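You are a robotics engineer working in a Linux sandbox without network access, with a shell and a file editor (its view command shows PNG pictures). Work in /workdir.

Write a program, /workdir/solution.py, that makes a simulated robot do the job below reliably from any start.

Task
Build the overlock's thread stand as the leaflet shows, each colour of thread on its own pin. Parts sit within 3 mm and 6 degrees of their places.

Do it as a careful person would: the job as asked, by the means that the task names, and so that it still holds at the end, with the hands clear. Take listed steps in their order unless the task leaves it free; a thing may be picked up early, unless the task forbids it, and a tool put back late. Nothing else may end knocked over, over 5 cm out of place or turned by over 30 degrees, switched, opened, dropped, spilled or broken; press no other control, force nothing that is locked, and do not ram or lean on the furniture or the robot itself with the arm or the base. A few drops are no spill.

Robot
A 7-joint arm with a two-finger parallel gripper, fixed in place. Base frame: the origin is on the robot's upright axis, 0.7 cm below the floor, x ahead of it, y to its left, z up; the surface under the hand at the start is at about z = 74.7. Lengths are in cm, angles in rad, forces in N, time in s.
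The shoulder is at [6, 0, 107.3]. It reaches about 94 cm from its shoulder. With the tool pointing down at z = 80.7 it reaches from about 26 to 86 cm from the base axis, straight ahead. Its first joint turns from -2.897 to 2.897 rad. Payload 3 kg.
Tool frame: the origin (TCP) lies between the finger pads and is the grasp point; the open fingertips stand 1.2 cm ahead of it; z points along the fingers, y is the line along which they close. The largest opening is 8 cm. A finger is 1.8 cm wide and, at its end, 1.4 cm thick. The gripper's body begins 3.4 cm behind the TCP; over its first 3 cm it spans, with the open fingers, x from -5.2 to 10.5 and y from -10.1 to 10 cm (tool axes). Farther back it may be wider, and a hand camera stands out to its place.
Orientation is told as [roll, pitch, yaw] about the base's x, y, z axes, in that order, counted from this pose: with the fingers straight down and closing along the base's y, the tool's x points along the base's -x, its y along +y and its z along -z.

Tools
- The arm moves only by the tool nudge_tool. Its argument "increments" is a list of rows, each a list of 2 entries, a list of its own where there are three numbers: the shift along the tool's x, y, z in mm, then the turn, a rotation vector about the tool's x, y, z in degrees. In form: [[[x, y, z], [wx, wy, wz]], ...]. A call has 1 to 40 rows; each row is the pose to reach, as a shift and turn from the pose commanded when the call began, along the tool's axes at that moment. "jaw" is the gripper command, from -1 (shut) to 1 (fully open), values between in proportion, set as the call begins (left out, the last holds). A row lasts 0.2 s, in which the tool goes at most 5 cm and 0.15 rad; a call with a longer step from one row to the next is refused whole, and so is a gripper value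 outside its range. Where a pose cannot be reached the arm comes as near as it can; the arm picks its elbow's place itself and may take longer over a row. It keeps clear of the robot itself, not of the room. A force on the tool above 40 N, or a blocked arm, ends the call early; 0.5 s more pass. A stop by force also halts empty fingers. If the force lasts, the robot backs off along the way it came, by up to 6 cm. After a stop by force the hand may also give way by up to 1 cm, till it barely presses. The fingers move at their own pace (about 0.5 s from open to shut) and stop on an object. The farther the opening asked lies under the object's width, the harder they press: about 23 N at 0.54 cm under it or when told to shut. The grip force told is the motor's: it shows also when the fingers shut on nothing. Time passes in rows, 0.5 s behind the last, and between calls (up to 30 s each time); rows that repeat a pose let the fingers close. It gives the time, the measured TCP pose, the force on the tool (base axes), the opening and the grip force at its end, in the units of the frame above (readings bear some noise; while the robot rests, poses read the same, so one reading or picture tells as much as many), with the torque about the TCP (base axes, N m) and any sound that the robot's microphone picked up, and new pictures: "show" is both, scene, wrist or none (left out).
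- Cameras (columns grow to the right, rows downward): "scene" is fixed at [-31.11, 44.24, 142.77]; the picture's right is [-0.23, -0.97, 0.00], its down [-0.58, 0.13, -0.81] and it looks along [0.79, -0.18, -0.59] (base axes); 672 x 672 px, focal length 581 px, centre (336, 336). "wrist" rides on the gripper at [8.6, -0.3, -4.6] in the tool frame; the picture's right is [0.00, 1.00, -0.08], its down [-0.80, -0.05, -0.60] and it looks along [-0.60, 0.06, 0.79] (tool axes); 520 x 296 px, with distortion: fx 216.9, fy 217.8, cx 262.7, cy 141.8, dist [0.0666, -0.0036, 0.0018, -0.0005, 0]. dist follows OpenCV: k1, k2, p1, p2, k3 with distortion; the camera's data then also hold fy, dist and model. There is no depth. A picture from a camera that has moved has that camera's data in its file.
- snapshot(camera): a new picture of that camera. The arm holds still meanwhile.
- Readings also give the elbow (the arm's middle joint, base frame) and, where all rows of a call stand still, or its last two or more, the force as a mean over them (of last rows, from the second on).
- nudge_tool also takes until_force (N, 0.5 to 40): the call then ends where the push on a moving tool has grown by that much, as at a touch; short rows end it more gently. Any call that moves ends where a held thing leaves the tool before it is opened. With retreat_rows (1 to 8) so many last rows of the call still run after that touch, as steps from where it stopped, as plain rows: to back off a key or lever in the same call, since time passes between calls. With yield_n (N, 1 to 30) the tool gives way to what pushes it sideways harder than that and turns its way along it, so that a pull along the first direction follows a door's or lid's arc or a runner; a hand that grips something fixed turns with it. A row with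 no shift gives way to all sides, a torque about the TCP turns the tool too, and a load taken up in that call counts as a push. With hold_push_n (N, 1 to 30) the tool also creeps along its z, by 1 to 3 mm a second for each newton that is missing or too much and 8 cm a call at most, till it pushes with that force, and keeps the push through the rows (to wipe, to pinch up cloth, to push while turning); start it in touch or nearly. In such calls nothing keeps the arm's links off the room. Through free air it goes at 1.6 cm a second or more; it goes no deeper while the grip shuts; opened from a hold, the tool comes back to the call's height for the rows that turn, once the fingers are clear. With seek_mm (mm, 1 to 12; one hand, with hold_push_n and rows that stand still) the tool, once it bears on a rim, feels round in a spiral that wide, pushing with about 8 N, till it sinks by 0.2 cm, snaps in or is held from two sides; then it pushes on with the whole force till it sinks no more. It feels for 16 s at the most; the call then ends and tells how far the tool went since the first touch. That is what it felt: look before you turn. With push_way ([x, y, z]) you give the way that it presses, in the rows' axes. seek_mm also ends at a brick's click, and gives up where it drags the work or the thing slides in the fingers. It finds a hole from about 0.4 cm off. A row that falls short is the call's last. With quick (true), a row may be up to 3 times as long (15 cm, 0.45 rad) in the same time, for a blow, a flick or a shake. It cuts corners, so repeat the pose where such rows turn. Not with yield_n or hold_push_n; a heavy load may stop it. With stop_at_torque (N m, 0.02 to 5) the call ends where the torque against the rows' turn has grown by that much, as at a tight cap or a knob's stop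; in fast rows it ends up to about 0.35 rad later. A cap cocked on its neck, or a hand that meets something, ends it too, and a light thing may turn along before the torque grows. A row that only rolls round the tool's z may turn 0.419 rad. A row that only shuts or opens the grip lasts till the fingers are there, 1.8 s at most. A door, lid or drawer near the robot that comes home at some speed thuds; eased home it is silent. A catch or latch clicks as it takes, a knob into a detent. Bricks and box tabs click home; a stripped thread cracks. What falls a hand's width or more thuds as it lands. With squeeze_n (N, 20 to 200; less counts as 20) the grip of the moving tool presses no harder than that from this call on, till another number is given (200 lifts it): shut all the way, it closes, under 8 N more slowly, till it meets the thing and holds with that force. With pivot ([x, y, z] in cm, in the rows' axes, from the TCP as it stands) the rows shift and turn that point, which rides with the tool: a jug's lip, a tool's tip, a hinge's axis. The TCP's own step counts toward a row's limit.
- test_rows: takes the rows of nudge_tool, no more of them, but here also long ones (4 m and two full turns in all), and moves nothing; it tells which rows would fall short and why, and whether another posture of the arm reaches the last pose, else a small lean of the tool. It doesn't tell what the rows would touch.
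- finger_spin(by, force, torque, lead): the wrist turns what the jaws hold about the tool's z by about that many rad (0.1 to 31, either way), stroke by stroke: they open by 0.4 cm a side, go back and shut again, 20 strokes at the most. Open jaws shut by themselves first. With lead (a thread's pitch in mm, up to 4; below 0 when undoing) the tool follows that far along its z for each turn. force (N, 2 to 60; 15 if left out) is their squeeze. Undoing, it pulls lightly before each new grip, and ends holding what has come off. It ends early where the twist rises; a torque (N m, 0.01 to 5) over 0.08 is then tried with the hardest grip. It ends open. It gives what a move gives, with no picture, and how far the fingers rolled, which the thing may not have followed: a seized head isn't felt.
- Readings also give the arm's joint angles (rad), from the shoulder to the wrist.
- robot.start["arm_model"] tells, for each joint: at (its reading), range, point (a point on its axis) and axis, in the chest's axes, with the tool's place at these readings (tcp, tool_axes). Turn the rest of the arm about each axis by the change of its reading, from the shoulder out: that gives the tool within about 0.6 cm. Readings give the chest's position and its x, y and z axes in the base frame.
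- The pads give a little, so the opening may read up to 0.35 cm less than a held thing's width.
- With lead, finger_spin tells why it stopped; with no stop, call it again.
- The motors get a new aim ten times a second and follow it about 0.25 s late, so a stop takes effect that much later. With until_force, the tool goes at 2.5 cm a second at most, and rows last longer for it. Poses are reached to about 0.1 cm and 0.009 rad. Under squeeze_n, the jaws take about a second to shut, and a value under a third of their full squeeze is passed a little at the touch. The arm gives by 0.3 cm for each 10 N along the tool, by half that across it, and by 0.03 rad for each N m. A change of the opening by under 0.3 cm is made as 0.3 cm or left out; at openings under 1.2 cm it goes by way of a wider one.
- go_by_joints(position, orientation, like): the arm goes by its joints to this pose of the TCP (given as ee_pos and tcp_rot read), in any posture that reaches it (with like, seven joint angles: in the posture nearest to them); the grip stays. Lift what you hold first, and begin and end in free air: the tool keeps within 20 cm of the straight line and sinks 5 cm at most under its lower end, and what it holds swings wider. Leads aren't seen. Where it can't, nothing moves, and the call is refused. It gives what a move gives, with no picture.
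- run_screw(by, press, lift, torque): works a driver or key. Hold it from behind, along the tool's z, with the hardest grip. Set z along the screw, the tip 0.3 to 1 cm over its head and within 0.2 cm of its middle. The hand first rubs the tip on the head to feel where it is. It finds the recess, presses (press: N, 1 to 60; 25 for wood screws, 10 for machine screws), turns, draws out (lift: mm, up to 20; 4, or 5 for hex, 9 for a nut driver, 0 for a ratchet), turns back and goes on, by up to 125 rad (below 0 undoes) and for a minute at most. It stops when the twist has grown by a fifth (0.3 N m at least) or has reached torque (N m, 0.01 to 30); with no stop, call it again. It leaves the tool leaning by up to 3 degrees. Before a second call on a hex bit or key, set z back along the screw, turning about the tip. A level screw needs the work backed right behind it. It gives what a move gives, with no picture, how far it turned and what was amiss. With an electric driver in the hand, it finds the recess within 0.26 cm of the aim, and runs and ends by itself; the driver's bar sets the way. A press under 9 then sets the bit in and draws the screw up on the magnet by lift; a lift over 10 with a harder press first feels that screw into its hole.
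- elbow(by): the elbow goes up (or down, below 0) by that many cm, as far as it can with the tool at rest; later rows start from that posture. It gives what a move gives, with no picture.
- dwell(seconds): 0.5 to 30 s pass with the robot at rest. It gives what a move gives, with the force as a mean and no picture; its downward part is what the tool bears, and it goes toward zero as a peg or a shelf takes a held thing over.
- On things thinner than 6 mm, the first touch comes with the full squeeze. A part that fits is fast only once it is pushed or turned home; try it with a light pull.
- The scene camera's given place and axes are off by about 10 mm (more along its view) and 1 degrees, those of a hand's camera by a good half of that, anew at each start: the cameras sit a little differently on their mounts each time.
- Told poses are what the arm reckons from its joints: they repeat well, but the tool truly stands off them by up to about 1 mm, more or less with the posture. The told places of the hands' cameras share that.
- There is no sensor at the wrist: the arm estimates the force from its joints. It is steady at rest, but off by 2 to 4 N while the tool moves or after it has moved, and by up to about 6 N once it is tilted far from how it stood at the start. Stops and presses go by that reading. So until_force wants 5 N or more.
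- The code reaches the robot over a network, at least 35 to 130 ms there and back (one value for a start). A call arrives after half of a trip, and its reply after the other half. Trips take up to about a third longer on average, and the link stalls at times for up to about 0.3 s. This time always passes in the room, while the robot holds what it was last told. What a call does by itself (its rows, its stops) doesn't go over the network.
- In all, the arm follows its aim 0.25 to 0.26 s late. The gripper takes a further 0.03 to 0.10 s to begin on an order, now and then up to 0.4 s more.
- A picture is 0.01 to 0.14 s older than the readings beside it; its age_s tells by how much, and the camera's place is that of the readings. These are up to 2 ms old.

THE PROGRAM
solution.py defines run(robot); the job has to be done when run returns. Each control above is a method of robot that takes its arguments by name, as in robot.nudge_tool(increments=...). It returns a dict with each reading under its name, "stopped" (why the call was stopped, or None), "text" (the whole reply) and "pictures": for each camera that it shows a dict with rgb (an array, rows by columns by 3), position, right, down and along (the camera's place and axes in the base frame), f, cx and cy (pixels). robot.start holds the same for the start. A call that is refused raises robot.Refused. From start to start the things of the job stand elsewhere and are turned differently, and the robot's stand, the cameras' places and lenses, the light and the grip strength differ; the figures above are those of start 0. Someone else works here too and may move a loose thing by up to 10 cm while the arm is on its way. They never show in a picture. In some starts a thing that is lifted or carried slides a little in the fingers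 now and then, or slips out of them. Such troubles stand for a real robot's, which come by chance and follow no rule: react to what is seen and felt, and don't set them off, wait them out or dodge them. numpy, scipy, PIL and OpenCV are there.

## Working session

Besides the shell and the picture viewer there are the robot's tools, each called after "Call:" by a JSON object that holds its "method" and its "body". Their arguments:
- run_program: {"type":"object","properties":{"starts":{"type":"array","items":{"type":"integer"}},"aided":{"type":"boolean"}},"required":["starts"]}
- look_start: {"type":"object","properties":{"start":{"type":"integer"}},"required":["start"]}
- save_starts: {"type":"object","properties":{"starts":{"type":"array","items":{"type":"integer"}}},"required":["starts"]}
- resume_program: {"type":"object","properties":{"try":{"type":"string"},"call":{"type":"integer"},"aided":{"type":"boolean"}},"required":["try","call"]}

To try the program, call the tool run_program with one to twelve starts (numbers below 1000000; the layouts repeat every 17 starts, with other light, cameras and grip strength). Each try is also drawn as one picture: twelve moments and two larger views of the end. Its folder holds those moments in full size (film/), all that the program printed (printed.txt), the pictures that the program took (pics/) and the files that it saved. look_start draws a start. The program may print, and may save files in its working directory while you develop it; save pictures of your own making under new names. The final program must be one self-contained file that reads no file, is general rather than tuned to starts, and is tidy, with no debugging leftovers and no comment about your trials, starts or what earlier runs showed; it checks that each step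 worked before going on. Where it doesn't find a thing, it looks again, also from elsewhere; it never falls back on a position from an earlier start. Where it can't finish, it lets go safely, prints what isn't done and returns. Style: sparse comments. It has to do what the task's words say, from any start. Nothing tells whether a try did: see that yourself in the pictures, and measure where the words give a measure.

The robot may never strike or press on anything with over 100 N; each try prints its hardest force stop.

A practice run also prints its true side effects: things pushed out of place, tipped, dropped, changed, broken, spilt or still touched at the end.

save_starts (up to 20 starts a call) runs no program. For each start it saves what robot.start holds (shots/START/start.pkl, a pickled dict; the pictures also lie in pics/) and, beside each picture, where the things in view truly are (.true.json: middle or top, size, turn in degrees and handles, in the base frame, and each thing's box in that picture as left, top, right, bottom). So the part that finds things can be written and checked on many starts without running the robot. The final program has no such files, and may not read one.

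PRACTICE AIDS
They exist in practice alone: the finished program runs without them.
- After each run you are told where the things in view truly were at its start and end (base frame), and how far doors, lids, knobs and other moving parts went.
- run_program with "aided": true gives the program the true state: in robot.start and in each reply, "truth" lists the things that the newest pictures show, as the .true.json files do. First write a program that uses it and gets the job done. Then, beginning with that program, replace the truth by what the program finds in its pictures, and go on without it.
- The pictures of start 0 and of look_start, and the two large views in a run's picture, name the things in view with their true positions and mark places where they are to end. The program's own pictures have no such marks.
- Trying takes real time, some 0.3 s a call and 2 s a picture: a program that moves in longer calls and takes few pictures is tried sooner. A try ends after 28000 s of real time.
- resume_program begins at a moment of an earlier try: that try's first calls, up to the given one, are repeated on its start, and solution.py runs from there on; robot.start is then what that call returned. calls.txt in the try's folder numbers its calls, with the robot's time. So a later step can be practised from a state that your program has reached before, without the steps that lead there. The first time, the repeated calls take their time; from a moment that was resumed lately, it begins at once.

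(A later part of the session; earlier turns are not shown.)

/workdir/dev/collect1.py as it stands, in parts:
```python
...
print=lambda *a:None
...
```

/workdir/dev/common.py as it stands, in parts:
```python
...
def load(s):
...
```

```bash
cd /workdir; ls; for f in src/*.py; do echo "=== $f"; cat $f; done
```

```text
dev
out1.txt
pics
runs
shots
solution.py
src
start0
tmp1.py
tmp2.py
tmp3.py
=== src/a_head.py
"""Builds the overlock's thread stand as its leaflet shows. Lengths are in cm, angles in rad."""
import itertools

import cv2
import numpy as np
from scipy import ndimage
from scipy.spatial.transform import Rotation

UP = np.array([0.0, 0.0, 1.0])


class Trouble(Exception):
    """A step did not work."""


# ---------------------------------------------------------------- poses

def unit(v):
    return v / (np.linalg.norm(v, axis=-1, keepdims=True) + 1e-12)


def wrap(angle, period=2 * np.pi):
    return (angle + period / 2) % period - period / 2


def rigid(shift=(0, 0, 0), turn=(0, 0, 0)):
    pose = np.eye(4)
    pose[:3, :3] = cv2.Rodrigues(np.array(turn, float))[0]
    pose[:3, 3] = shift
    return pose


def upright(position, yaw=0.0):
    return rigid(position, (0, 0, yaw))


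def inverse(pose):
    return np.linalg.inv(pose)


def carry(pose, points):
    return np.asarray(points, float) @ pose[:3, :3].T + pose[:3, 3]


def shifted(pose, shift):
    pose = pose.copy()
    pose[..., :3, 3] += shift
    return pose


def yaw_of(pose):
    return np.arctan2(pose[..., 1, 0], pose[..., 0, 0])


def turn_between(a, b):
    """The rotation vector, in base axes, that takes pose a to pose b."""
    return Rotation.from_matrix(b[..., :3, :3] @ np.swapaxes(a[..., :3, :3], -1, -2)).as_rotvec()


def blend(a, b, share):
    pose = rigid(turn=turn_between(a, b) * share) @ a
    pose[:3, 3] = a[:3, 3] + share * (b[:3, 3] - a[:3, 3])
    return pose


def tool_pose(position, heading, tilt=0.0):
    """The camera's side faces the heading, and the fingers lean that way by the tilt."""
    return upright(position, heading) @ rigid(turn=(0, -tilt, 0)) @ np.diag([1.0, -1, -1, 1])

=== src/b_chain.py

# ---------------------------------------------------------------- the arm

class Chain:
    """Kinematics for many postures at once."""

    def __init__(self, start):
        model = start["arm_model"]
        chest = np.eye(4)
        chest[:3, :3], chest[:3, 3] = np.transpose(start["chest axes"]), start["chest position"]
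        self.at = np.array(model["at"])
        self.low, self.high = np.transpose(model["range"])
        self.points = carry(chest, model["point"])
        self.axes = unit(np.array(model["axis"]) @ chest[:3, :3].T)
        turn = Rotation.from_matrix(np.transpose(model["tool_axes"])).as_rotvec()
        self.tool = chest @ rigid(model["tcp"], turn)
        self.shoulder = self.points[1]
        self.skews = np.cross(np.eye(3), self.axes[:, None])

    def forward(self, q):
        """The tool's poses, and the joints' points and axes."""
        pose = np.tile(np.eye(4), (len(q), 1, 1))
        points, axes = np.empty((2, len(q), 7, 3))
        for i, (point, axis, skew) in enumerate(zip(self.points, self.axes, self.skews)):
            points[:, i] = pose[:, :3, :3] @ point + pose[:, :3, 3]
            axes[:, i] = pose[:, :3, :3] @ axis
            angle = (q[:, i] - self.at[i])[:, None, None]
            step = np.tile(np.eye(4), (len(q), 1, 1))
            step[:, :3, :3] += np.sin(angle) * skew + (1 - np.cos(angle)) * (skew @ skew)
            step[:, :3, 3] = point - step[:, :3, :3] @ point
            pose = pose @ step
        return pose @ self.tool, points, axes

    def cramp(self, q):
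        """How far each joint is into the last stretch of its range, with a sign."""
        return np.maximum(q - self.high + 0.45, 0) - np.maximum(self.low + 0.45 - q, 0)

    def strain(self, q):
        return 0.5 * q[:, 2] ** 2 + 0.1 * q[:, 4] ** 2 + 6 * (self.cramp(q) ** 2).sum(1)

    def solve(self, q, goals, steps=8, easing=0):
        """Postures for the goals and which of them get there; the first steps also ease them."""
        q = np.array(q, float)
        for step in range(steps + easing + 1):
            pose, points, axes = self.forward(q)
            error = np.hstack([(goals[:, :3, 3] - pose[:, :3, 3]) / 50, turn_between(pose, goals)])
            if step == steps + easing:
                break
            jac = np.concatenate([np.cross(axes, pose[:, None, :3, 3] - points) / 50, axes], 2)
            wish = np.zeros_like(q)
            if step < easing:
                wish = -0.9 * self.cramp(q) - q * [0, 0, 0.25, 0, 0.05, 0, 0]
            rest = error - np.einsum("nj,njk->nk", wish, jac)
            gram = jac.transpose(0, 2, 1) @ jac + 2e-4 * np.eye(6)
            move = wish + (jac @ np.linalg.solve(gram, rest[..., None]))[..., 0]
            move /= np.maximum(1, np.abs(move).max(1, keepdims=True) / 0.35)
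            q = np.clip(q + move, self.low + 0.06, self.high - 0.06)
            q[:, 3] = np.maximum(q[:, 3], 0.6)
        return q, np.abs(error).max(1) < 1e-3

    def postures(self, goals):
        """An easy, elbow-up posture for each goal, and its strain (infinite if there is none)."""
        bearing = np.arctan2(*(goals[:, 1::-1, 3] - self.shoulder[1::-1]).T)
        middle = (self.low[6] + self.high[6]) / 2
        heading = np.arctan2(goals[:, 0, 1], -goals[:, 1, 1])
        seeds = np.tile([0, 0.4, 0, 1.8, 0, 0.8, 0], (len(goals), 1))
        seeds[:, 0] = bearing
        seeds[:, 6] = middle + wrap(bearing - heading - np.pi - middle)
        q, reached = self.solve(seeds, goals, easing=22)
        return q, np.where(reached, self.strain(q), np.inf)

=== src/c_shapes.py

# ---------------------------------------------------------------- the parts' shapes

class Solid:
    """A convex body between two similar outlines at two heights."""

    def __init__(self, lower, upper):
        self.lower, self.upper = lower, upper
        sides = unit(np.cross(np.roll(lower, -1, 0) - lower, upper - lower))
        self.normals = np.vstack([sides, -UP, UP])
        self.offsets = (self.normals * np.vstack([lower, lower[0], upper[0]])).sum(1)
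        self.corners = np.vstack([lower, upper])
        self.middle = self.corners.mean(0)
        self.radius = np.linalg.norm(self.corners - self.middle, axis=1).max()

    def hides(self, points, eye, swell=-0.03):
        slope = (eye - points) @ self.normals.T
        slope[np.abs(slope) < 1e-9] = 1e-9
        crossing = (self.offsets + swell - points @ self.normals.T) / slope
        enter = np.where(slope < 0, crossing, 0).max(1, initial=0)
        return enter < np.where(slope > 0, crossing, 1).min(1, initial=1)

    def surface(self, gap=0.9):
        def spread(a, b):
            return np.linspace(a, b, int(np.linalg.norm(b - a, axis=-1).max() / gap) + 2)

        if len(self.lower) > 4:
            every = 1 if np.ptp(self.lower[:, 0]) > 2 else 4
            return spread(self.lower[::every], self.upper[::every]).reshape(-1, 3)
        layers = [spread(spread(a, b), spread(d, c)).reshape(-1, 3)
                  for a, b, c, d in spread(self.lower, self.upper)]
        return np.vstack(layers)


def circle(radius, z, x=0.0, y=0.0, count=16):
    angle = np.arange(count) * 2 * np.pi / count
    return np.column_stack([x + radius * np.cos(angle), y + radius * np.sin(angle), np.full(count, z)])


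def oblong(length, width, z, x=0.0, y=0.0):
    return np.array([[-1, -1, 0], [1, -1, 0], [1, 1, 0], [-1, 1, 0]]) * [length / 2, width / 2, 0] + [x, y, z]


def box(length, width, z0, z1, x=0.0, y=0.0):
    return Solid(oblong(length, width, z0, x, y), oblong(length, width, z1, x, y))


def taper(r0, z0, r1, z1, x=0.0, y=0.0):
    return Solid(circle(r0, z0, x, y), circle(r1, z1, x, y))


# A point on an edge: the way into its face, that face's normal, the normal of a face that must
# be turned away, whether its face is lighter (1) or darker (-1) than what lies beyond, its rounding.
EDGE = np.dtype([("point", float, 3), ("tangent", float, 3), ("inward", float, 3),
                 ("face", float, 3), ("back", float, 3), ("shade", float), ("radius", float)])


EDGE = np.dtype(EDGE.descr + [("group", int)])  # DEV
def edge(points, inward, face, shade=0, back=(0, 0, 0)):
    rows = np.zeros(len(points), EDGE)
    rows["point"], rows["inward"], rows["face"] = points, inward, face
    rows["tangent"] = np.cross(rows["inward"], rows["face"])
    rows["back"], rows["shade"] = back, shade
    rows["group"] = 99  # DEV
    return rows


def between(a, b, gap):
    count = max(3, int(np.linalg.norm(b - a) / gap))
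    return a + (b - a) * np.linspace(0, 1, count + 2)[1:-1, None]


def round_edge(radius, z, shade, count, x=0.0, y=0.0, hole=False):
    points = circle(radius, z, x, y, count)
    return edge(points, unit([x, y, z] - points) * (-1 if hole else 1), UP, shade)


def square_edge(corners, shade, gap, sides=range(4), hole=False):
    pairs = [(corners[i], corners[(i + 1) % 4]) for i in sides]
    return np.hstack([edge(between(a, b, gap), np.cross(UP, unit(b - a)) * (-1 if hole else 1), UP, shade)
                      for a, b in pairs])


def slab_edges(length, width, top, radius, gap):
    """The rounded top edges of a dark slab: its far outline, and where its near sides turn dark."""
    rows = []
    corners = oblong(length - 2 * radius, width - 2 * radius, top - radius)
    for a, b in zip(corners, np.roll(corners, -1, 0)):
        out = np.cross(unit(b - a), UP)
        near = between(a, b, 2 * gap) + radius * unit(out + UP)
        rows += [edge(near, -out, UP, 1, -out), edge(between(a, b, gap), -out, UP, -1, out)]
        rows[-1]["radius"] = radius
    return np.hstack(rows)


def post_edges(width, z0, z1, gap, x=0.0, y=0.0):
    """The upright edges of a square post, where they are part of its outline."""
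    rows = []
    for sx, sy in itertools.product((-1, 1), repeat=2):
        foot = np.array([x + sx * width / 2, y + sy * width / 2, z0])
        a, b = np.array([sx, 0, 0]), np.array([0, sy, 0])
        points = between(foot, foot + UP * (z1 - z0), gap)
        rows += [edge(points, -b, a, back=b), edge(points, -a, b, back=a)]
    return np.hstack(rows)


class Shape:
    """A kind of part at its nominal size, standing on z = 0."""

    def __init__(self, name, solids, edges, flanks=(), turns=1):
        self.name, self.solids, self.flanks, self.turns = name, solids, flanks, turns
        self.edges = np.hstack(edges)
        self.edges["group"] = np.hstack([np.full(len(e), i) for i, e in enumerate(edges)])  # DEV
        self.cloud = np.vstack([solid.surface() for solid in solids])
        self.height = self.cloud[:, 2].max()

    def outline(self, eye):
        """The edges that face an eye, with the outlines of the round flanks."""
        sight = unit(eye - self.edges["point"])
        facing = (sight * self.edges["face"]).sum(1) > 0.1
        edges = self.edges.copy()
        across = unit(np.cross(sight, edges["tangent"]))
        edges["point"] -= across * (np.sign((across * edges["inward"]).sum(1)) * edges["radius"])[:, None]
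        rows = [edges[facing & ((sight * edges["back"]).sum(1) <= 0)]]
        for r0, z0, r1, z1, x, y, shade, count in self.flanks:
            slope = (r1 - r0) / (z1 - z0)
            cosine = (r0 + slope * (eye[2] - z0)) / (np.hypot(eye[0] - x, eye[1] - y) + 1e-9)
            for side in (-1, 1) if abs(cosine) < 0.8 else ():
                angle = np.arctan2(eye[1] - y, eye[0] - x) + side * np.arccos(cosine)
                out = np.array([np.cos(angle), np.sin(angle), 0])
                points = between(out * r0 + [x, y, z0], out * r1 + [x, y, z1], (z1 - z0) / count)
                rows.append(edge(points, -out, UP, shade))
                rows[-1]["tangent"] = unit(points[-1] - points[0])
        return np.hstack(rows)

=== src/d_dims.py

PLATE_TOP, PIN_TOP, SOCKET_TOP = 1.4, 8.4, 4.2
PINS = [(x, -2.0) for x in (-11.4, -3.8, 3.8, 11.4)]
SOCKET = (0.0, 3.8)
STEM = SOCKET[1] - PINS[0][1]
DISH_FLOOR, MAST_SHOULDER = 0.4, 19.2

BASE = Shape(
    "base",
    [box(31.6, 11.4, 0, PLATE_TOP), box(2.6, 2.6, PLATE_TOP, SOCKET_TOP, *SOCKET)]
    + [taper(0.3, PLATE_TOP, 0.3, PIN_TOP, *pin) for pin in PINS],
    [slab_edges(31.6, 11.4, PLATE_TOP, 0.3, 0.7),
     square_edge(oblong(2.6, 2.6, SOCKET_TOP, *SOCKET), 0, 0.4),
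     square_edge(oblong(1.5, 1.5, SOCKET_TOP, *SOCKET), 1, 0.25, hole=True)],
    [(0.3, PLATE_TOP + 0.4, 0.3, PIN_TOP - 0.5, *pin, 0, 10) for pin in PINS])
DISH = Shape(
    "dish",
    [taper(2.9, 0, 2.9, 1.0)],
    [round_edge(2.9, 1.0, 1, 36), round_edge(2.65, 1.0, 1, 36, hole=True),
     round_edge(0.42, DISH_FLOOR, 1, 12, hole=True)], turns=24)
ADAPTER = Shape(
    "adapter",
    [taper(1.4, 0, 1.12, 4.0)],
    [round_edge(0.43, 4.0, 1, 20, hole=True)],
    [(1.4, 0, 1.12, 4.0, 0, 0, -1, 12)], turns=24)
CONE = Shape(
    "cone",
    [taper(1.75, 0, 1.2, 9.5), taper(1.9, 0.7, 2.4, 1.5), taper(2.4, 1.5, 1.9, 8.2)],
    [round_edge(1.2, 9.5, 1, 24), round_edge(0.95, 9.5, 1, 24, hole=True)],
    [(2.4, 1.5, 1.9, 8.2, 0, 0, 0, 16)], turns=24)
MAST = Shape(
    "mast",
    [box(1.4, 1.4, 0, MAST_SHOULDER), box(0.9, 0.9, MAST_SHOULDER, 21.2)],
    [post_edges(1.4, 0, MAST_SHOULDER, 0.6), post_edges(0.9, MAST_SHOULDER, 21.2, 0.3),
     square_edge(oblong(1.4, 1.4, MAST_SHOULDER), 0, 0.3),
     square_edge(oblong(0.9, 0.9, 21.2), 0, 0.2)], turns=4)
GUIDE = Shape(
    "guide arm",
    [box(25.6, 1.6, 0, 1.0, 0, -STEM), box(1.2, STEM, 0, 1.0, 0, -STEM / 2), box(2.1, 2.1, 0, 2.0)],
    [square_edge(oblong(25.6, 1.6, 1.0, 0, -STEM), 0, 0.9, (0, 2)),
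     square_edge(oblong(25.6, 1.6, 1.0, 0, -STEM), 0, 0.4, (1, 3)),
     square_edge(oblong(1.2, 3.8, 1.0, 0, -3.0), 0, 0.5, (1, 3)),
     square_edge(oblong(2.1, 2.1, 2.0), 0, 0.4),
     square_edge(oblong(1.0, 1.0, 2.0), 1, 0.25, hole=True)]
    + [round_edge(0.25, 1.05, 1, 8, x, -STEM, hole=True) for x, _ in PINS])
BLOCK = Shape("mast block", [box(7, 7, 0, 2.8)], [square_edge(oblong(7, 7, 2.8), 0, 0.6)], turns=4)

=== src/e_view.py

class Part:
    """A thing in the room: its shape, size and where it is believed to be."""

    def __init__(self, shape, pose, scale=1.0, colour=None):
        self.shape, self.pose, self.scale, self.colour = shape, pose, scale, colour

    def __str__(self):
        return f"{self.colour} {self.shape.name}" if self.colour else self.shape.name

    def at(self, pose):
        return Part(self.shape, pose, self.scale, self.colour)

    def world(self, points):
        return carry(self.pose, np.asarray(points) * self.scale)

    def local(self, points):
        return carry(inverse(self.pose), points) / self.scale

    def middle(self):
        return self.world(UP * self.shape.height / 2)

    def hides(self, points, eye, own=False):
        points, eye = self.local(points), self.local(eye)
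        hidden = np.zeros(len(points), bool)
        for solid in self.shape.solids[own:]:
            hidden |= solid.hides(points, eye, -0.05 * own)
        return hidden


# ---------------------------------------------------------------- seeing

OPPONENT = np.array([[0.3, 0.5, 0.2], [1.6, -1.6, 0.0], [-0.5, -0.5, 1.0]], np.float32)


def sample(image, pixels):
    flat = np.float32(pixels).reshape(-1, 2)
    grid = np.resize(flat, (len(flat) // 512 + 1, 512, 2))
    values = cv2.remap(image, grid, None, cv2.INTER_LINEAR, borderMode=cv2.BORDER_REPLICATE)
    return values.reshape(-1, *image.shape[2:])[:len(flat)].reshape(*pixels.shape[:-1], *image.shape[2:])


class View:
    """A picture; `mount` is the correction of its camera's told place, shared by all its views."""

    def __init__(self, picture, mount, tool=None, opening=0.0):
        self.rgb = np.float32(picture["rgb"])
        self.contrast = cv2.GaussianBlur(self.rgb ** 2, (0, 0), 0.6) @ OPPONENT.T
        axes = np.column_stack([picture["right"], picture["down"], picture["along"]])
        self.told = rigid(picture["position"], Rotation.from_matrix(axes).as_rotvec())
        self.focal = np.array([picture["f"], picture.get("fy", picture["f"])])
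        self.centre = np.array([picture["cx"], picture["cy"]]) - 0.5
        self.dist = picture.get("dist", np.zeros(5))
        self.mount, self.tool, self.opening = mount, tool, opening

    @property
    def pose(self):
        return self.told @ self.mount

    @property
    def eye(self):
        return self.pose[:3, 3]

    def project(self, points):
        local = carry(inverse(self.pose), points)
        depth = np.maximum(local[..., 2], 1e-3)
        x, y = local[..., 0] / depth, local[..., 1] / depth
        k1, k2, p1, p2, k3 = self.dist
        r2 = np.minimum(x * x + y * y, 2.6)
        gain = 1 + r2 * (k1 + r2 * (k2 + r2 * k3)) + 2 * np.clip(p1 * y + p2 * x, -0.02, 0.02)
        return np.stack([x * gain + p2 * r2, y * gain + p1 * r2], -1) * self.focal + self.centre

    def shows(self, points, border=4):
        """Which points are in the picture and not behind a finger."""
        pixels = self.project(points)
        seen = ((pixels > border) & (pixels < np.array(self.rgb.shape[1::-1]) - 1 - border)).all(-1)
        if self.tool is not None:
            back = inverse(self.tool)
            for finger in fingers(self.opening):
                seen[seen] = ~finger.hides(carry(back, points[seen]), carry(back, self.eye), 0.12)
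        return seen


def fingers(opening):
    return [Solid(oblong(2.1, 2.9, -4.0, 0, side * (opening / 2 + 1.55)),
                  oblong(1.8, 1.4, 1.2, 0, side * (opening / 2 + 0.7))) for side in (-1, 1)]


class Sighting:
    """The edges of a part as measured in one view, within `reach` pixels of where they should be."""

    STEP = 0.5

    def __init__(self, part, view, others=(), reach=2.0, slide=0):
        self.part, self.view = part, view
        edges = part.shape.outline(part.local(view.eye))
        points = part.world(edges["point"])
        seen = view.shows(points)
        for other in {part, *others}:
            if seen.any():
                seen[seen] = ~other.hides(points[seen], view.eye, other is part)
        self.share = seen.mean() if len(seen) else 0.0
        edges, points = edges[seen], points[seen]
        self.edges = edges
        pixels = view.project(points)
        along = unit(view.project(part.world(edges["point"] + 0.01 * edges["tangent"])) - pixels)
        inward = view.project(part.world(edges["point"] + 0.01 * edges["inward"])) - pixels
        self.normals = along[:, ::-1] * [1, -1]
        self.normals *= -np.sign((self.normals * inward).sum(1, keepdims=True))
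        self.targets, self.weights = pixels, np.zeros(len(edges))
        if len(edges) < 6:
            return
        span = int((reach + 1.5 * slide) / self.STEP) + 2
        offsets = np.arange(-span, span + 1) * self.STEP
        strength = self.strength(pixels, along, offsets)
        offsets = offsets[1:-1]
        expected = self.slid(strength, offsets, slide) if slide else np.zeros(len(edges))
        found, peak = self.peaks(strength, offsets, expected, reach)
        self.targets = pixels + self.normals * found[:, None]
        self.weights = peak ** 2 / (1 + peak ** 2)

    def strength(self, pixels, along, offsets):
        """How strong an edge of the right shading is at each offset; 1 is a faint one."""
        lines = pixels[:, None] + self.normals[:, None] * offsets[:, None]
        profile = np.mean([sample(self.view.contrast, lines + along[:, None] * t) for t in (-1, 0, 1)], 0)
        fall = (profile[:, :-2] - profile[:, 2:]) / (2 * self.STEP)
        shade = self.edges["shade"][:, None]
        strength = np.where(shade == 0, np.linalg.norm(fall, axis=2), np.maximum(shade * fall[..., 0], 0))
        level = np.sqrt(profile[..., 0].mean(1, keepdims=True)) + 1
        return strength / (level * (4.0 + 0.05 * level))

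    def slid(self, strength, offsets, slide):
        """The offsets that go with the best shift of the whole outline."""
        steps = np.arange(-slide, slide + 0.1, self.STEP * (1 + slide // 8))
        shifts = np.stack(np.meshgrid(steps, steps), -1).reshape(-1, 2)
        moved = shifts @ self.normals.T
        index = np.rint((moved - offsets[0]) / self.STEP).astype(int)
        score = (strength / (3 + strength))[np.arange(len(strength)), index].mean(1)
        return moved[np.argmax(score * (1 - 0.1 * (shifts ** 2).sum(1) / slide ** 2))]

    def peaks(self, strength, offsets, expected, reach):
        left, middle, right = strength[:, :-2], strength[:, 1:-1], strength[:, 2:]
        away = (offsets[1:-1] - expected[:, None]) / reach
        score = np.sqrt(middle) * np.exp(-away ** 2) * ((middle > left) & (middle >= right) & (abs(away) <= 1))
        best = np.arange(len(score)), score.argmax(1)
        bend = np.minimum(left[best] + right[best] - 2 * middle[best], -1e-6)
        fine = np.clip((left[best] - right[best]) / (2 * bend), -1, 1)
        return offsets[1:-1][best[1]] + fine * self.STEP, middle[best] * (score[best] > 0)

    def misses(self):
        pixels = self.view.project(self.part.world(self.edges["point"]))
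        return ((self.targets - pixels) * self.normals).sum(1)

    def agreement(self):
        return self.weights * np.exp(-(self.misses() / 0.9) ** 2)

    def equations(self, tolerance):
        """The edge points, and the weighted misses with their change as a point moves."""
        points = self.part.world(self.edges["point"])
        moved = self.view.project(points[:, None] + 0.01 * np.eye(3)) - self.view.project(points)[:, None]
        misses = self.misses()
        weights = np.sqrt(self.weights) / (1 + (misses / tolerance) ** 2) / 0.7
        return points, (moved * self.normals[:, None]).sum(2) * weights[:, None] / 0.01, misses * weights


def by_twist(points, slopes, frame):
    """Turns slopes by the points' shifts into slopes by a shift and turn in the frame's own axes."""
    axes = frame[:3, :3]
    return np.hstack([slopes @ axes, np.cross(points - frame[:3, 3], slopes) @ axes])


ON_TABLE = np.array([2, 2, 1e-4, 1e-4, 1e-4, 0.3])


def fit(part, views, others=(), freedom=ON_TABLE, frame=None, slide=0):
    """Moves the part onto its edges in the views and tells how well they agree, from 0 to 1.

    `freedom` is how far it may be expected to shift and turn along the axes of `frame`."""
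    frame = upright(part.pose[:3, 3]) if frame is None else frame
    grip = inverse(frame) @ part.pose
    twist, stiffness = np.zeros(6), 1 / np.array(freedom) ** 2
    for reach in (3.0, 2.5, 2.0, 1.5):
        sightings = [Sighting(part, view, others, reach, slide) for view in views]
        slide = 0
        for _ in range(3):
            normal, pull = np.diag(stiffness), -stiffness * twist
            for sighting in sightings:
                points, slopes, misses = sighting.equations(0.7 * reach)
                rows = by_twist(points, slopes, frame)
                normal, pull = normal + rows.T @ rows, pull + rows.T @ misses
            step = np.linalg.solve(normal, pull)
            twist += step
            frame = frame @ rigid(step[:3], step[3:])
            part.pose = frame @ grip
    return agreement(sightings)


def agreement(sightings):
    values = np.hstack([[]] + [sighting.agreement() for sighting in sightings])
    return values.sum() / max(len(values), 12)


def calibrate(parts, views, slide=0, rounds=(3.0, 2.0, 1.5)):
    """Fits the hand camera's mount, the table's height, the parts' size and their places together."""
    mount, first_view = views[0].mount, 8 + 3 * len(parts)
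    spread = np.hstack([[0.6] * 3, [0.02] * 3, 2, 0.1] + [[2, 2, 0.3]] * len(parts)
                       + [[0.03] * 3 + [0.0008] * 3] * len(views))
    total = np.zeros(len(spread))
    for reach in rounds:
        sightings = [(i, k, Sighting(part, view, parts, reach, slide))
                     for i, part in enumerate(parts) for k, view in enumerate(views)]
        sightings = [entry for entry in sightings if entry[2].share > 0.4]
        for tolerance in np.array([2 + slide, 1 + slide / 2, 0.7, 0.7]) * reach:
            total[first_view:] = 0
            normal, pull = np.diag(1 / spread ** 2), -total / spread ** 2
            for i, k, sighting in sightings:
                points, slopes, misses = sighting.equations(tolerance)
                foot = sighting.part.pose[:3, 3]
                camera = -by_twist(points, slopes, sighting.view.pose)
                place = by_twist(points, slopes, upright(foot))
                growth = ((points - foot) * slopes).sum(1, keepdims=True)
                rows = np.hstack([camera, place[:, [2]], growth, place[:, [0, 1, 5]], camera])
                index = np.r_[:8, 8 + 3 * i + np.arange(3), first_view + 6 * k + np.arange(6)]
                normal[np.ix_(index, index)] += rows.T @ rows
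                pull[index] += rows.T @ misses
            step = np.linalg.solve(normal, pull)
            total += step
            mount[:] = mount @ rigid(step[:3], step[3:6])
            for part, (x, y, yaw) in zip(parts, step[8:first_view].reshape(-1, 3)):
                part.pose = shifted(part.pose @ upright((0, 0, 0), yaw), (x, y, step[6]))
                part.scale *= 1 + step[7]
        slide = 0
    return sightings, total  # DEV
```

```bash
cd /workdir; for f in dev/common.py dev/collect1.py dev/cal1.py dev/sheet.py; do echo "=== $f"; cat $f; done; ls dev runs pics
```

```text
=== dev/common.py
import pickle,sys,glob,json,time
sys.path.insert(0,'/workdir/dev')
from sheet import sheet
for _f in sorted(glob.glob('/workdir/src/*.py')): exec(compile(open(_f).read(),_f,'exec'))
np.set_printoptions(precision=3,suppress=True,linewidth=170)
SETS={0:'runs/004_start0',**{s:f'runs/005_start{s}' for s in (1,5,8,9,12,14)}}
def truth_parts(truth):
    base=[t for t in truth if t['name']=='thread stand base'][0]; s=base['size'][0]/31.6; out=[]
    K={'thread stand base':BASE,'cone dish':DISH,'cone adapter':ADAPTER,'overlock cone':CONE,'square mast':MAST,'thread guide arm':GUIDE,'mast block':BLOCK}
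    for t in truth:
        if t['name'] in K and t['tilt']<5:
            pose=upright([*t['centre'][:2],t['foot_top_z'][0] if abs(t['foot_top_z'][0]-base['foot_top_z'][0])>.3 else base['foot_top_z'][0]],np.radians(t['yaw']))
            if K[t['name']] is GUIDE: pose=pose@rigid((0,2.8*s,0))
            out.append(Part(K[t['name']],pose,s))
    return out
def tool_of(o): return rigid(o['ee_pos'],Rotation.from_euler('xyz',o['tcp_rot']).as_rotvec())@np.diag([-1.,1,-1,1])
def load(s):
    L=pickle.load(open('/workdir/'+SETS[s]+'/log.pkl','rb')); mount=np.eye(4)
    key=lambda o:[t['centre'] for t in o['truth'] if t['name']=='overlock cone']
    L=[(t,o) for t,o in L if np.abs(np.array(key(o))-key(L[0][1])).max()<.3]
    views=[View(o['pictures']['wrist'],mount,tool_of(o),o['gripper_width']) for t,o in L]
    for v,(t,o) in zip(views,L): v.tag=t
    tr=list(L[0][1]['truth'])
    for t,o in L:
        for x in o['truth']:
            if not any(y['name']==x['name'] and np.abs(np.array(x['centre'])-y['centre']).max()<1 for y in tr): tr.append(x)
    return L,views,tr
def draw(view,parts,k=3,roi=None,sight=True,reach=1.5):
    im=cv2.resize(np.uint8(np.clip(view.rgb[...,::-1]*(130/max(60,np.median(view.rgb))),0,255)),None,fx=k,fy=k,interpolation=cv2.INTER_CUBIC)
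    for p in parts:
        S=Sighting(p,view,parts,reach)
        if not len(S.edges): continue
        px=view.project(p.world(S.edges['point']))
        for a,b,w in zip(px,S.targets,S.agreement()):
            cv2.circle(im,tuple(np.rint(((a+.5)*k-.5)*16).astype(int)),16,(0,255,0) if w>.4 else (0,0,255),-1,cv2.LINE_AA,4)
    if roi is not None:
        c=np.rint((view.project(np.array(roi[0]))+.5)*k).astype(int); h=roi[1]//2
        c=np.clip(c,0,im.shape[1::-1])
        im=cv2.copyMakeBorder(im,h,h,h,h,0)[c[1]:c[1]+2*h,c[0]:c[0]+2*h]
    return im
=== dev/collect1.py
import pickle,time
print=lambda *a:None
def run(robot):
    ch=Chain(robot.start); log=[('start',robot.start)]
    truth={}
    def note(o):
        for t in o.get('truth',[]): truth[(t['name'],round(t['centre'][0]/3),round(t['centre'][1]/3))]=t
    note(robot.start)
    last=[robot.start]
    def go(pose,tag=None):
        q,s=ch.postures(pose[None])
        if not np.isfinite(s[0]): print('no ik',tag); return False
        rot=Rotation.from_matrix(pose[:3,:3]@np.diag([-1.,1,-1])).as_euler('xyz')
        try: o=robot.go_by_joints(position=pose[:3,3].tolist(),orientation=rot.tolist(),like=q[0].tolist())
        except robot.Refused as e: print('refused',tag,e); return False
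        print(tag,'dq',np.abs(q[0]-last[0]['joint angles']).max().round(2),'dt',round(o['time']-last[0]['time'],1),np.round(o['ee_pos']-pose[:3,3],2),np.round(o['joint angles']-q[0],2),o['stopped'])
        last[0]=o
        if tag:
            o2=robot.nudge_tool(increments=[[[0,0,0],[0,0,0]]],show='wrist'); note(o2); log.append((tag,o2)); last[0]=o2
            print('   then',np.round(np.array(o2['ee_pos'])-o['ee_pos'],2),np.round(np.array(o2['tcp_rot'])-o['tcp_rot'],3))
        return True
    def polar(r,b,z): return np.array([6+r*np.cos(b),r*np.sin(b),z])
    rad=np.radians
    p=np.array(robot.start['ee_pos']); b0=np.arctan2(p[1],p[0]-6)
    go(tool_pose([p[0],p[1],112],np.pi))
    if b0>0.6: go(tool_pose(polar(48,0.4,112),0.4+np.pi,rad(15)))
    for b in rad([-20,10,40,70,95]): go(tool_pose(polar(48,b,112),b+np.pi,rad(15)),'sweep')
    T=lambda n:[t for k,t in truth.items() if k[0]==n]
    base=T('thread stand base')[0]; c=np.array(base['centre']); b=np.arctan2(c[1],c[0]-6); z0=base['foot_top_z'][0]
    go(tool_pose(polar(58,b+.4,110),b+.4+np.pi,rad(35)),'cal')
    go(tool_pose(polar(62,b+.2,108),b-np.pi/2,rad(10)),'cal')
    go(tool_pose(polar(62,b+.1,108),b,rad(25)),'cal')
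    go(tool_pose(polar(68,b-.3,108),b-.4,rad(30)),'cal')
    go(tool_pose(polar(60,b-.2,108),b-np.pi/2-.3,rad(0)),'cal')
    go(tool_pose(polar(58,b-.4,110),b-.4+np.pi,rad(35)),'cal')
    go(tool_pose(polar(60,b,108),b+np.pi/2+.2,rad(10)),'cal')
    tall=[t for k,t in truth.items() if k[0] in('square mast',)]
    def close(t,tag,hs,height):
        c=np.array(t['centre']); b=np.arctan2(c[1],c[0]-6)
        for h in hs:
            pose=tool_pose([c[0],c[1],height],b+h)
            ok=True
            for m in tall:
                if m is t: continue
                l=carry(inverse(pose),m['centre'])
                if -9<l[0]<14 and abs(l[1])<14 and height<m['foot_top_z'][1]+2: ok=False
            if not ok or not np.isfinite(ch.postures(pose[None])[1][0]): continue
            hi=pose.copy(); hi[2,3]=max(104,height)
            if go(hi):
                go(pose,tag); go(hi)
    near=lambda n:sorted(T(n),key=lambda t:abs(np.hypot(t['centre'][0]-6,t['centre'][1])-52))
    for t in near('cone dish')[:2]: close(t,'dish',[np.pi,-1.5],z0+12.5)
    for t in near('cone adapter')[:2]: close(t,'adapter',[np.pi,-1.5],z0+12.5)
    for t in near('overlock cone')[:3]: close(t,'cone',[np.pi,-1.5],z0+14)
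    close(T('thread guide arm')[0],'arm',[np.pi,-1.5,0],z0+13)
    close(base,'base',[np.pi,np.pi+.4,np.pi-.4],z0+14)
    m=T('square mast')[0]; close(m,'mast',[np.pi,np.pi+.8,-1.5],m['foot_top_z'][1]+4)
    pickle.dump(log,open('log.pkl','wb'))
=== dev/cal1.py
from common import *
out={}
for s in SETS:
    L,views,tr=load(s); parts=truth_parts(tr); p0=[p.pose.copy() for p in parts]; s0=parts[0].scale
    t=time.time()
    far=[v for v in views if v.tag in('sweep','cal')]
    S,tot=calibrate(parts,far,slide=6)
    print(s,'far ',tot[:3],tot[3:6]*1000,tot[6:8],round(time.time()-t,1))
    S,tot=calibrate(parts,views,slide=2)
    print(s,'more',tot[:3],tot[3:6]*1000,tot[6:8],'rms pos',np.sqrt(np.mean([(p.pose-q)[:2,3]**2 for p,q in zip(parts,p0)],0)),'mean',np.mean([(p.pose-q)[:3,3] for p,q in zip(parts,p0)],0))
    print('   jitter',tot[8+3*len(parts):].reshape(-1,6).std(0)*[1,1,1,1000,1000,1000],{sh.name:round(agreement([x for i,k,x in S if x.part.shape is sh]),2).item() for sh in (BASE,DISH,ADAPTER,CONE,MAST,GUIDE)})
    out[s]=(views[0].mount,[p.pose for p in parts],parts[0].scale)
pickle.dump(out,open('/workdir/dev/cal.pkl','wb'))
=== dev/sheet.py
import sys,cv2,numpy as np,os
def sheet(ims,out,cols=3,names=None):
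    h=max(i.shape[0] for i in ims); w=max(i.shape[1] for i in ims)
    rows=(len(ims)+cols-1)//cols
    S=np.zeros((rows*h,cols*w,3),np.uint8)
    for k,i in enumerate(ims):
        y,x=k//cols*h,k%cols*w
        S[y:y+i.shape[0],x:x+i.shape[1]]=i
        if names: cv2.putText(S,str(names[k]),(x+4,y+16),0,.55,(0,255,255),1,cv2.LINE_AA)
    cv2.imwrite(out,S)
if __name__=='__main__':
    cols=int(sys.argv[1]); f=float(sys.argv[2]); fs=sys.argv[3:]
    sheet([cv2.resize(cv2.imread(x),None,fx=f,fy=f,interpolation=cv2.INTER_CUBIC if f>1 else cv2.INTER_AREA) for x in fs],'/workdir/pics/s.png',cols,[os.path.basename(x)[:-4] for x in fs])
dev:
cal.pkl
cal1.py
collect1.py
common.py
dims.py
explore1.py
ik1.py
sheet.py
t.py

pics:
g0.png
g1.png
g2.png
g3.png
g4.png
leaf11.png
p11.png
s.png
s2.png
w.png

runs:
002_start14
003_start0
004_start0
005_start1
005_start12
005_start14
005_start5
005_start8
005_start9
```

View /workdir/start0/pics/000_scene.png

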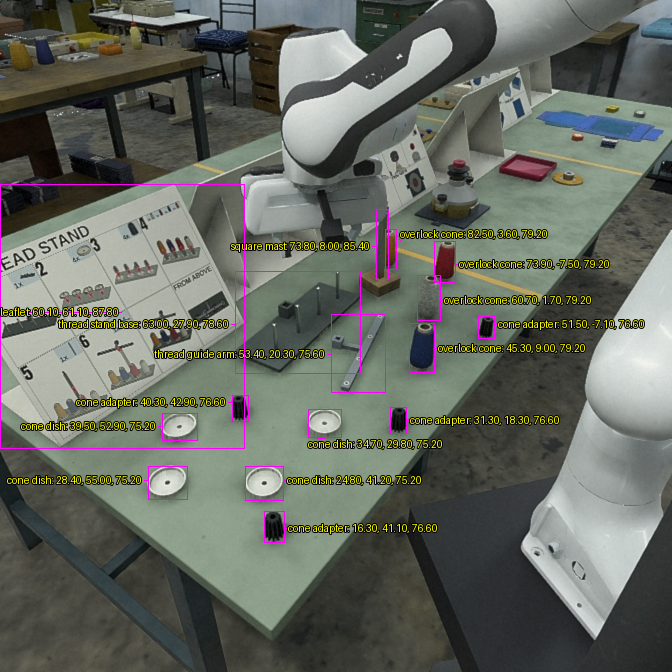

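```bash
cd /workdir; python - <<'E'
import json,glob,pickle
print(glob.glob('shots/0/*')+glob.glob('shots/0/pics/*'))
L=pickle.load(open('runs/004_start0/log.pkl','rb'))
for t in L[0][1]['truth']: print(t)
print(L[0][1]['arm_model'])
print(L[1][1]['text'])
E
```

```text
['shots/0/start.pkl', 'shots/0/pics', 'shots/0/pics/000_wrist.true.json', 'shots/0/pics/000_scene.png', 'shots/0/pics/000_wrist.json', 'shots/0/pics/000_scene.json', 'shots/0/pics/000_scene.true.json', 'shots/0/pics/000_wrist.png']
{'name': 'thread stand base', 'centre': [63.0, 27.9, 78.6], 'size': [29.6, 10.7, 7.9], 'yaw': -46.0, 'tilt': 0, 'foot_top_z': [74.7, 82.6]}
{'name': 'cone dish', 'centre': [34.7, 29.8, 75.2], 'size': [5.4, 5.4, 0.9], 'yaw': 115.0, 'tilt': 0, 'foot_top_z': [74.7, 75.6]}
{'name': 'cone adapter', 'centre': [16.3, 41.1, 76.6], 'size': [2.7, 2.7, 3.7], 'yaw': -134.0, 'tilt': 0, 'foot_top_z': [74.7, 78.5]}
{'name': 'overlock cone', 'centre': [82.5, 3.6, 79.2], 'size': [4.5, 4.5, 8.9], 'yaw': 83.0, 'tilt': 0, 'foot_top_z': [74.7, 83.6]}
{'name': 'cone dish', 'centre': [28.4, 55.0, 75.2], 'size': [5.4, 5.4, 0.9], 'yaw': -166.0, 'tilt': 0, 'foot_top_z': [74.7, 75.6]}
{'name': 'cone adapter', 'centre': [51.5, -7.1, 76.6], 'size': [2.7, 2.7, 3.7], 'yaw': 103.0, 'tilt': 0, 'foot_top_z': [74.7, 78.5]}
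{'name': 'overlock cone', 'centre': [45.3, 9.0, 79.2], 'size': [4.5, 4.5, 8.9], 'yaw': -38.0, 'tilt': 0, 'foot_top_z': [74.7, 83.6]}
{'name': 'cone dish', 'centre': [39.5, 52.9, 75.2], 'size': [5.4, 5.4, 0.9], 'yaw': 40.0, 'tilt': 0, 'foot_top_z': [74.7, 75.6]}
{'name': 'cone adapter', 'centre': [31.3, 18.3, 76.6], 'size': [2.7, 2.7, 3.7], 'yaw': -42.0, 'tilt': 0, 'foot_top_z': [74.7, 78.5]}
{'name': 'overlock cone', 'centre': [73.9, -7.5, 79.2], 'size': [4.5, 4.5, 8.9], 'yaw': -157.0, 'tilt': 0, 'foot_top_z': [74.7, 83.6]}
{'name': 'cone dish', 'centre': [24.8, 41.2, 75.2], 'size': [5.4, 5.4, 0.9], 'yaw': 122.0, 'tilt': 0, 'foot_top_z': [74.7, 75.6]}
{'name': 'cone adapter', 'centre': [40.3, 42.9, 76.6], 'size': [2.7, 2.7, 3.7], 'yaw': 16.0, 'tilt': 0, 'foot_top_z': [74.7, 78.5]}
{'name': 'overlock cone', 'centre': [60.7, 1.7, 79.2], 'size': [4.5, 4.5, 8.9], 'yaw': -70.0, 'tilt': 0, 'foot_top_z': [74.7, 83.6]}
{'name': 'square mast', 'centre': [73.8, 8.0, 85.4], 'size': [1.3, 1.3, 19.8], 'yaw': 31.0, 'tilt': 0, 'foot_top_z': [75.5, 95.3]}
{'name': 'thread guide arm', 'centre': [53.4, 20.3, 75.6], 'size': [24.0, 7.2, 1.9], 'yaw': -33.0, 'tilt': 0, 'foot_top_z': [74.7, 76.6]}
{'name': 'leaflet', 'centre': [60.1, 61.1, 87.8], 'size': [41.6, 19.1, 26.3], 'yaw': -50.0, 'tilt': 0, 'foot_top_z': [74.7, 101.0]}
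{'at': [0.65363, -0.17349, -0.0007, 2.38011, 0.00087, 0.93532, 0.65031], 'range': [[-2.86234, 2.86234], [-1.72788, 1.72788], [-2.86234, 2.86234], [0.10472, 3.03687], [-2.86234, 2.86234], [-0.57596, 3.12414], [-3.64774, 2.07694]], 'point': [[6.0, 0.0, 0.0], [6.0, 0.0, 0.0], [1.67, -3.32, 31.13], [8.13, 1.62, 32.55], [36.56, 23.37, 16.39], [36.56, 23.37, 16.39], [43.54, 28.71, 5.68]], 'axis': [[0.0, 0.0, 1.0], [-0.6081, 0.7939, 0.0], [-0.137, -0.1049, 0.985], [-0.6075, 0.7943, 0.0001], [0.6391, 0.4888, -0.5938], [-0.6071, 0.7946, 0.0008], [-0.0007, 0.0005, -1.0]], 'slides': [False, False, False, False, False, False, False], 'tcp': [43.54, 28.72, -4.32], 'tool_axes': [[-1.0, -0.0021, 0.0007], [-0.0021, 1.0, 0.0005], [-0.0007, 0.0005, -1.0]]}
time: 5.9
ee_pos: [51.12, -16.43, 111.99]
tcp_rot: [-0.002, 0.262, -0.352]
wrist_force: [-0.2, -2.4, 0.7]
mean force: [-0.2, -2.38, 0.7]
moment: [0.28, -0.08, 0.08]
gripper_width: 8.02
gripper_force: 0.1
joint angles: [-0.274, -0.073, -0.073, 1.988, -0.005, 1.489, 0.009]
elbow: [11.51, -2.19, 139.42]
joints allow a turn about the tool's z of: [2.094, -3.665]
chest position: [-0.0, 0.01, 107.3]
chest axes: [[1.0, 0.0, 0.0], [0.0, 1.0, 0.0], [0.0, 0.0, 1.0]]
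```

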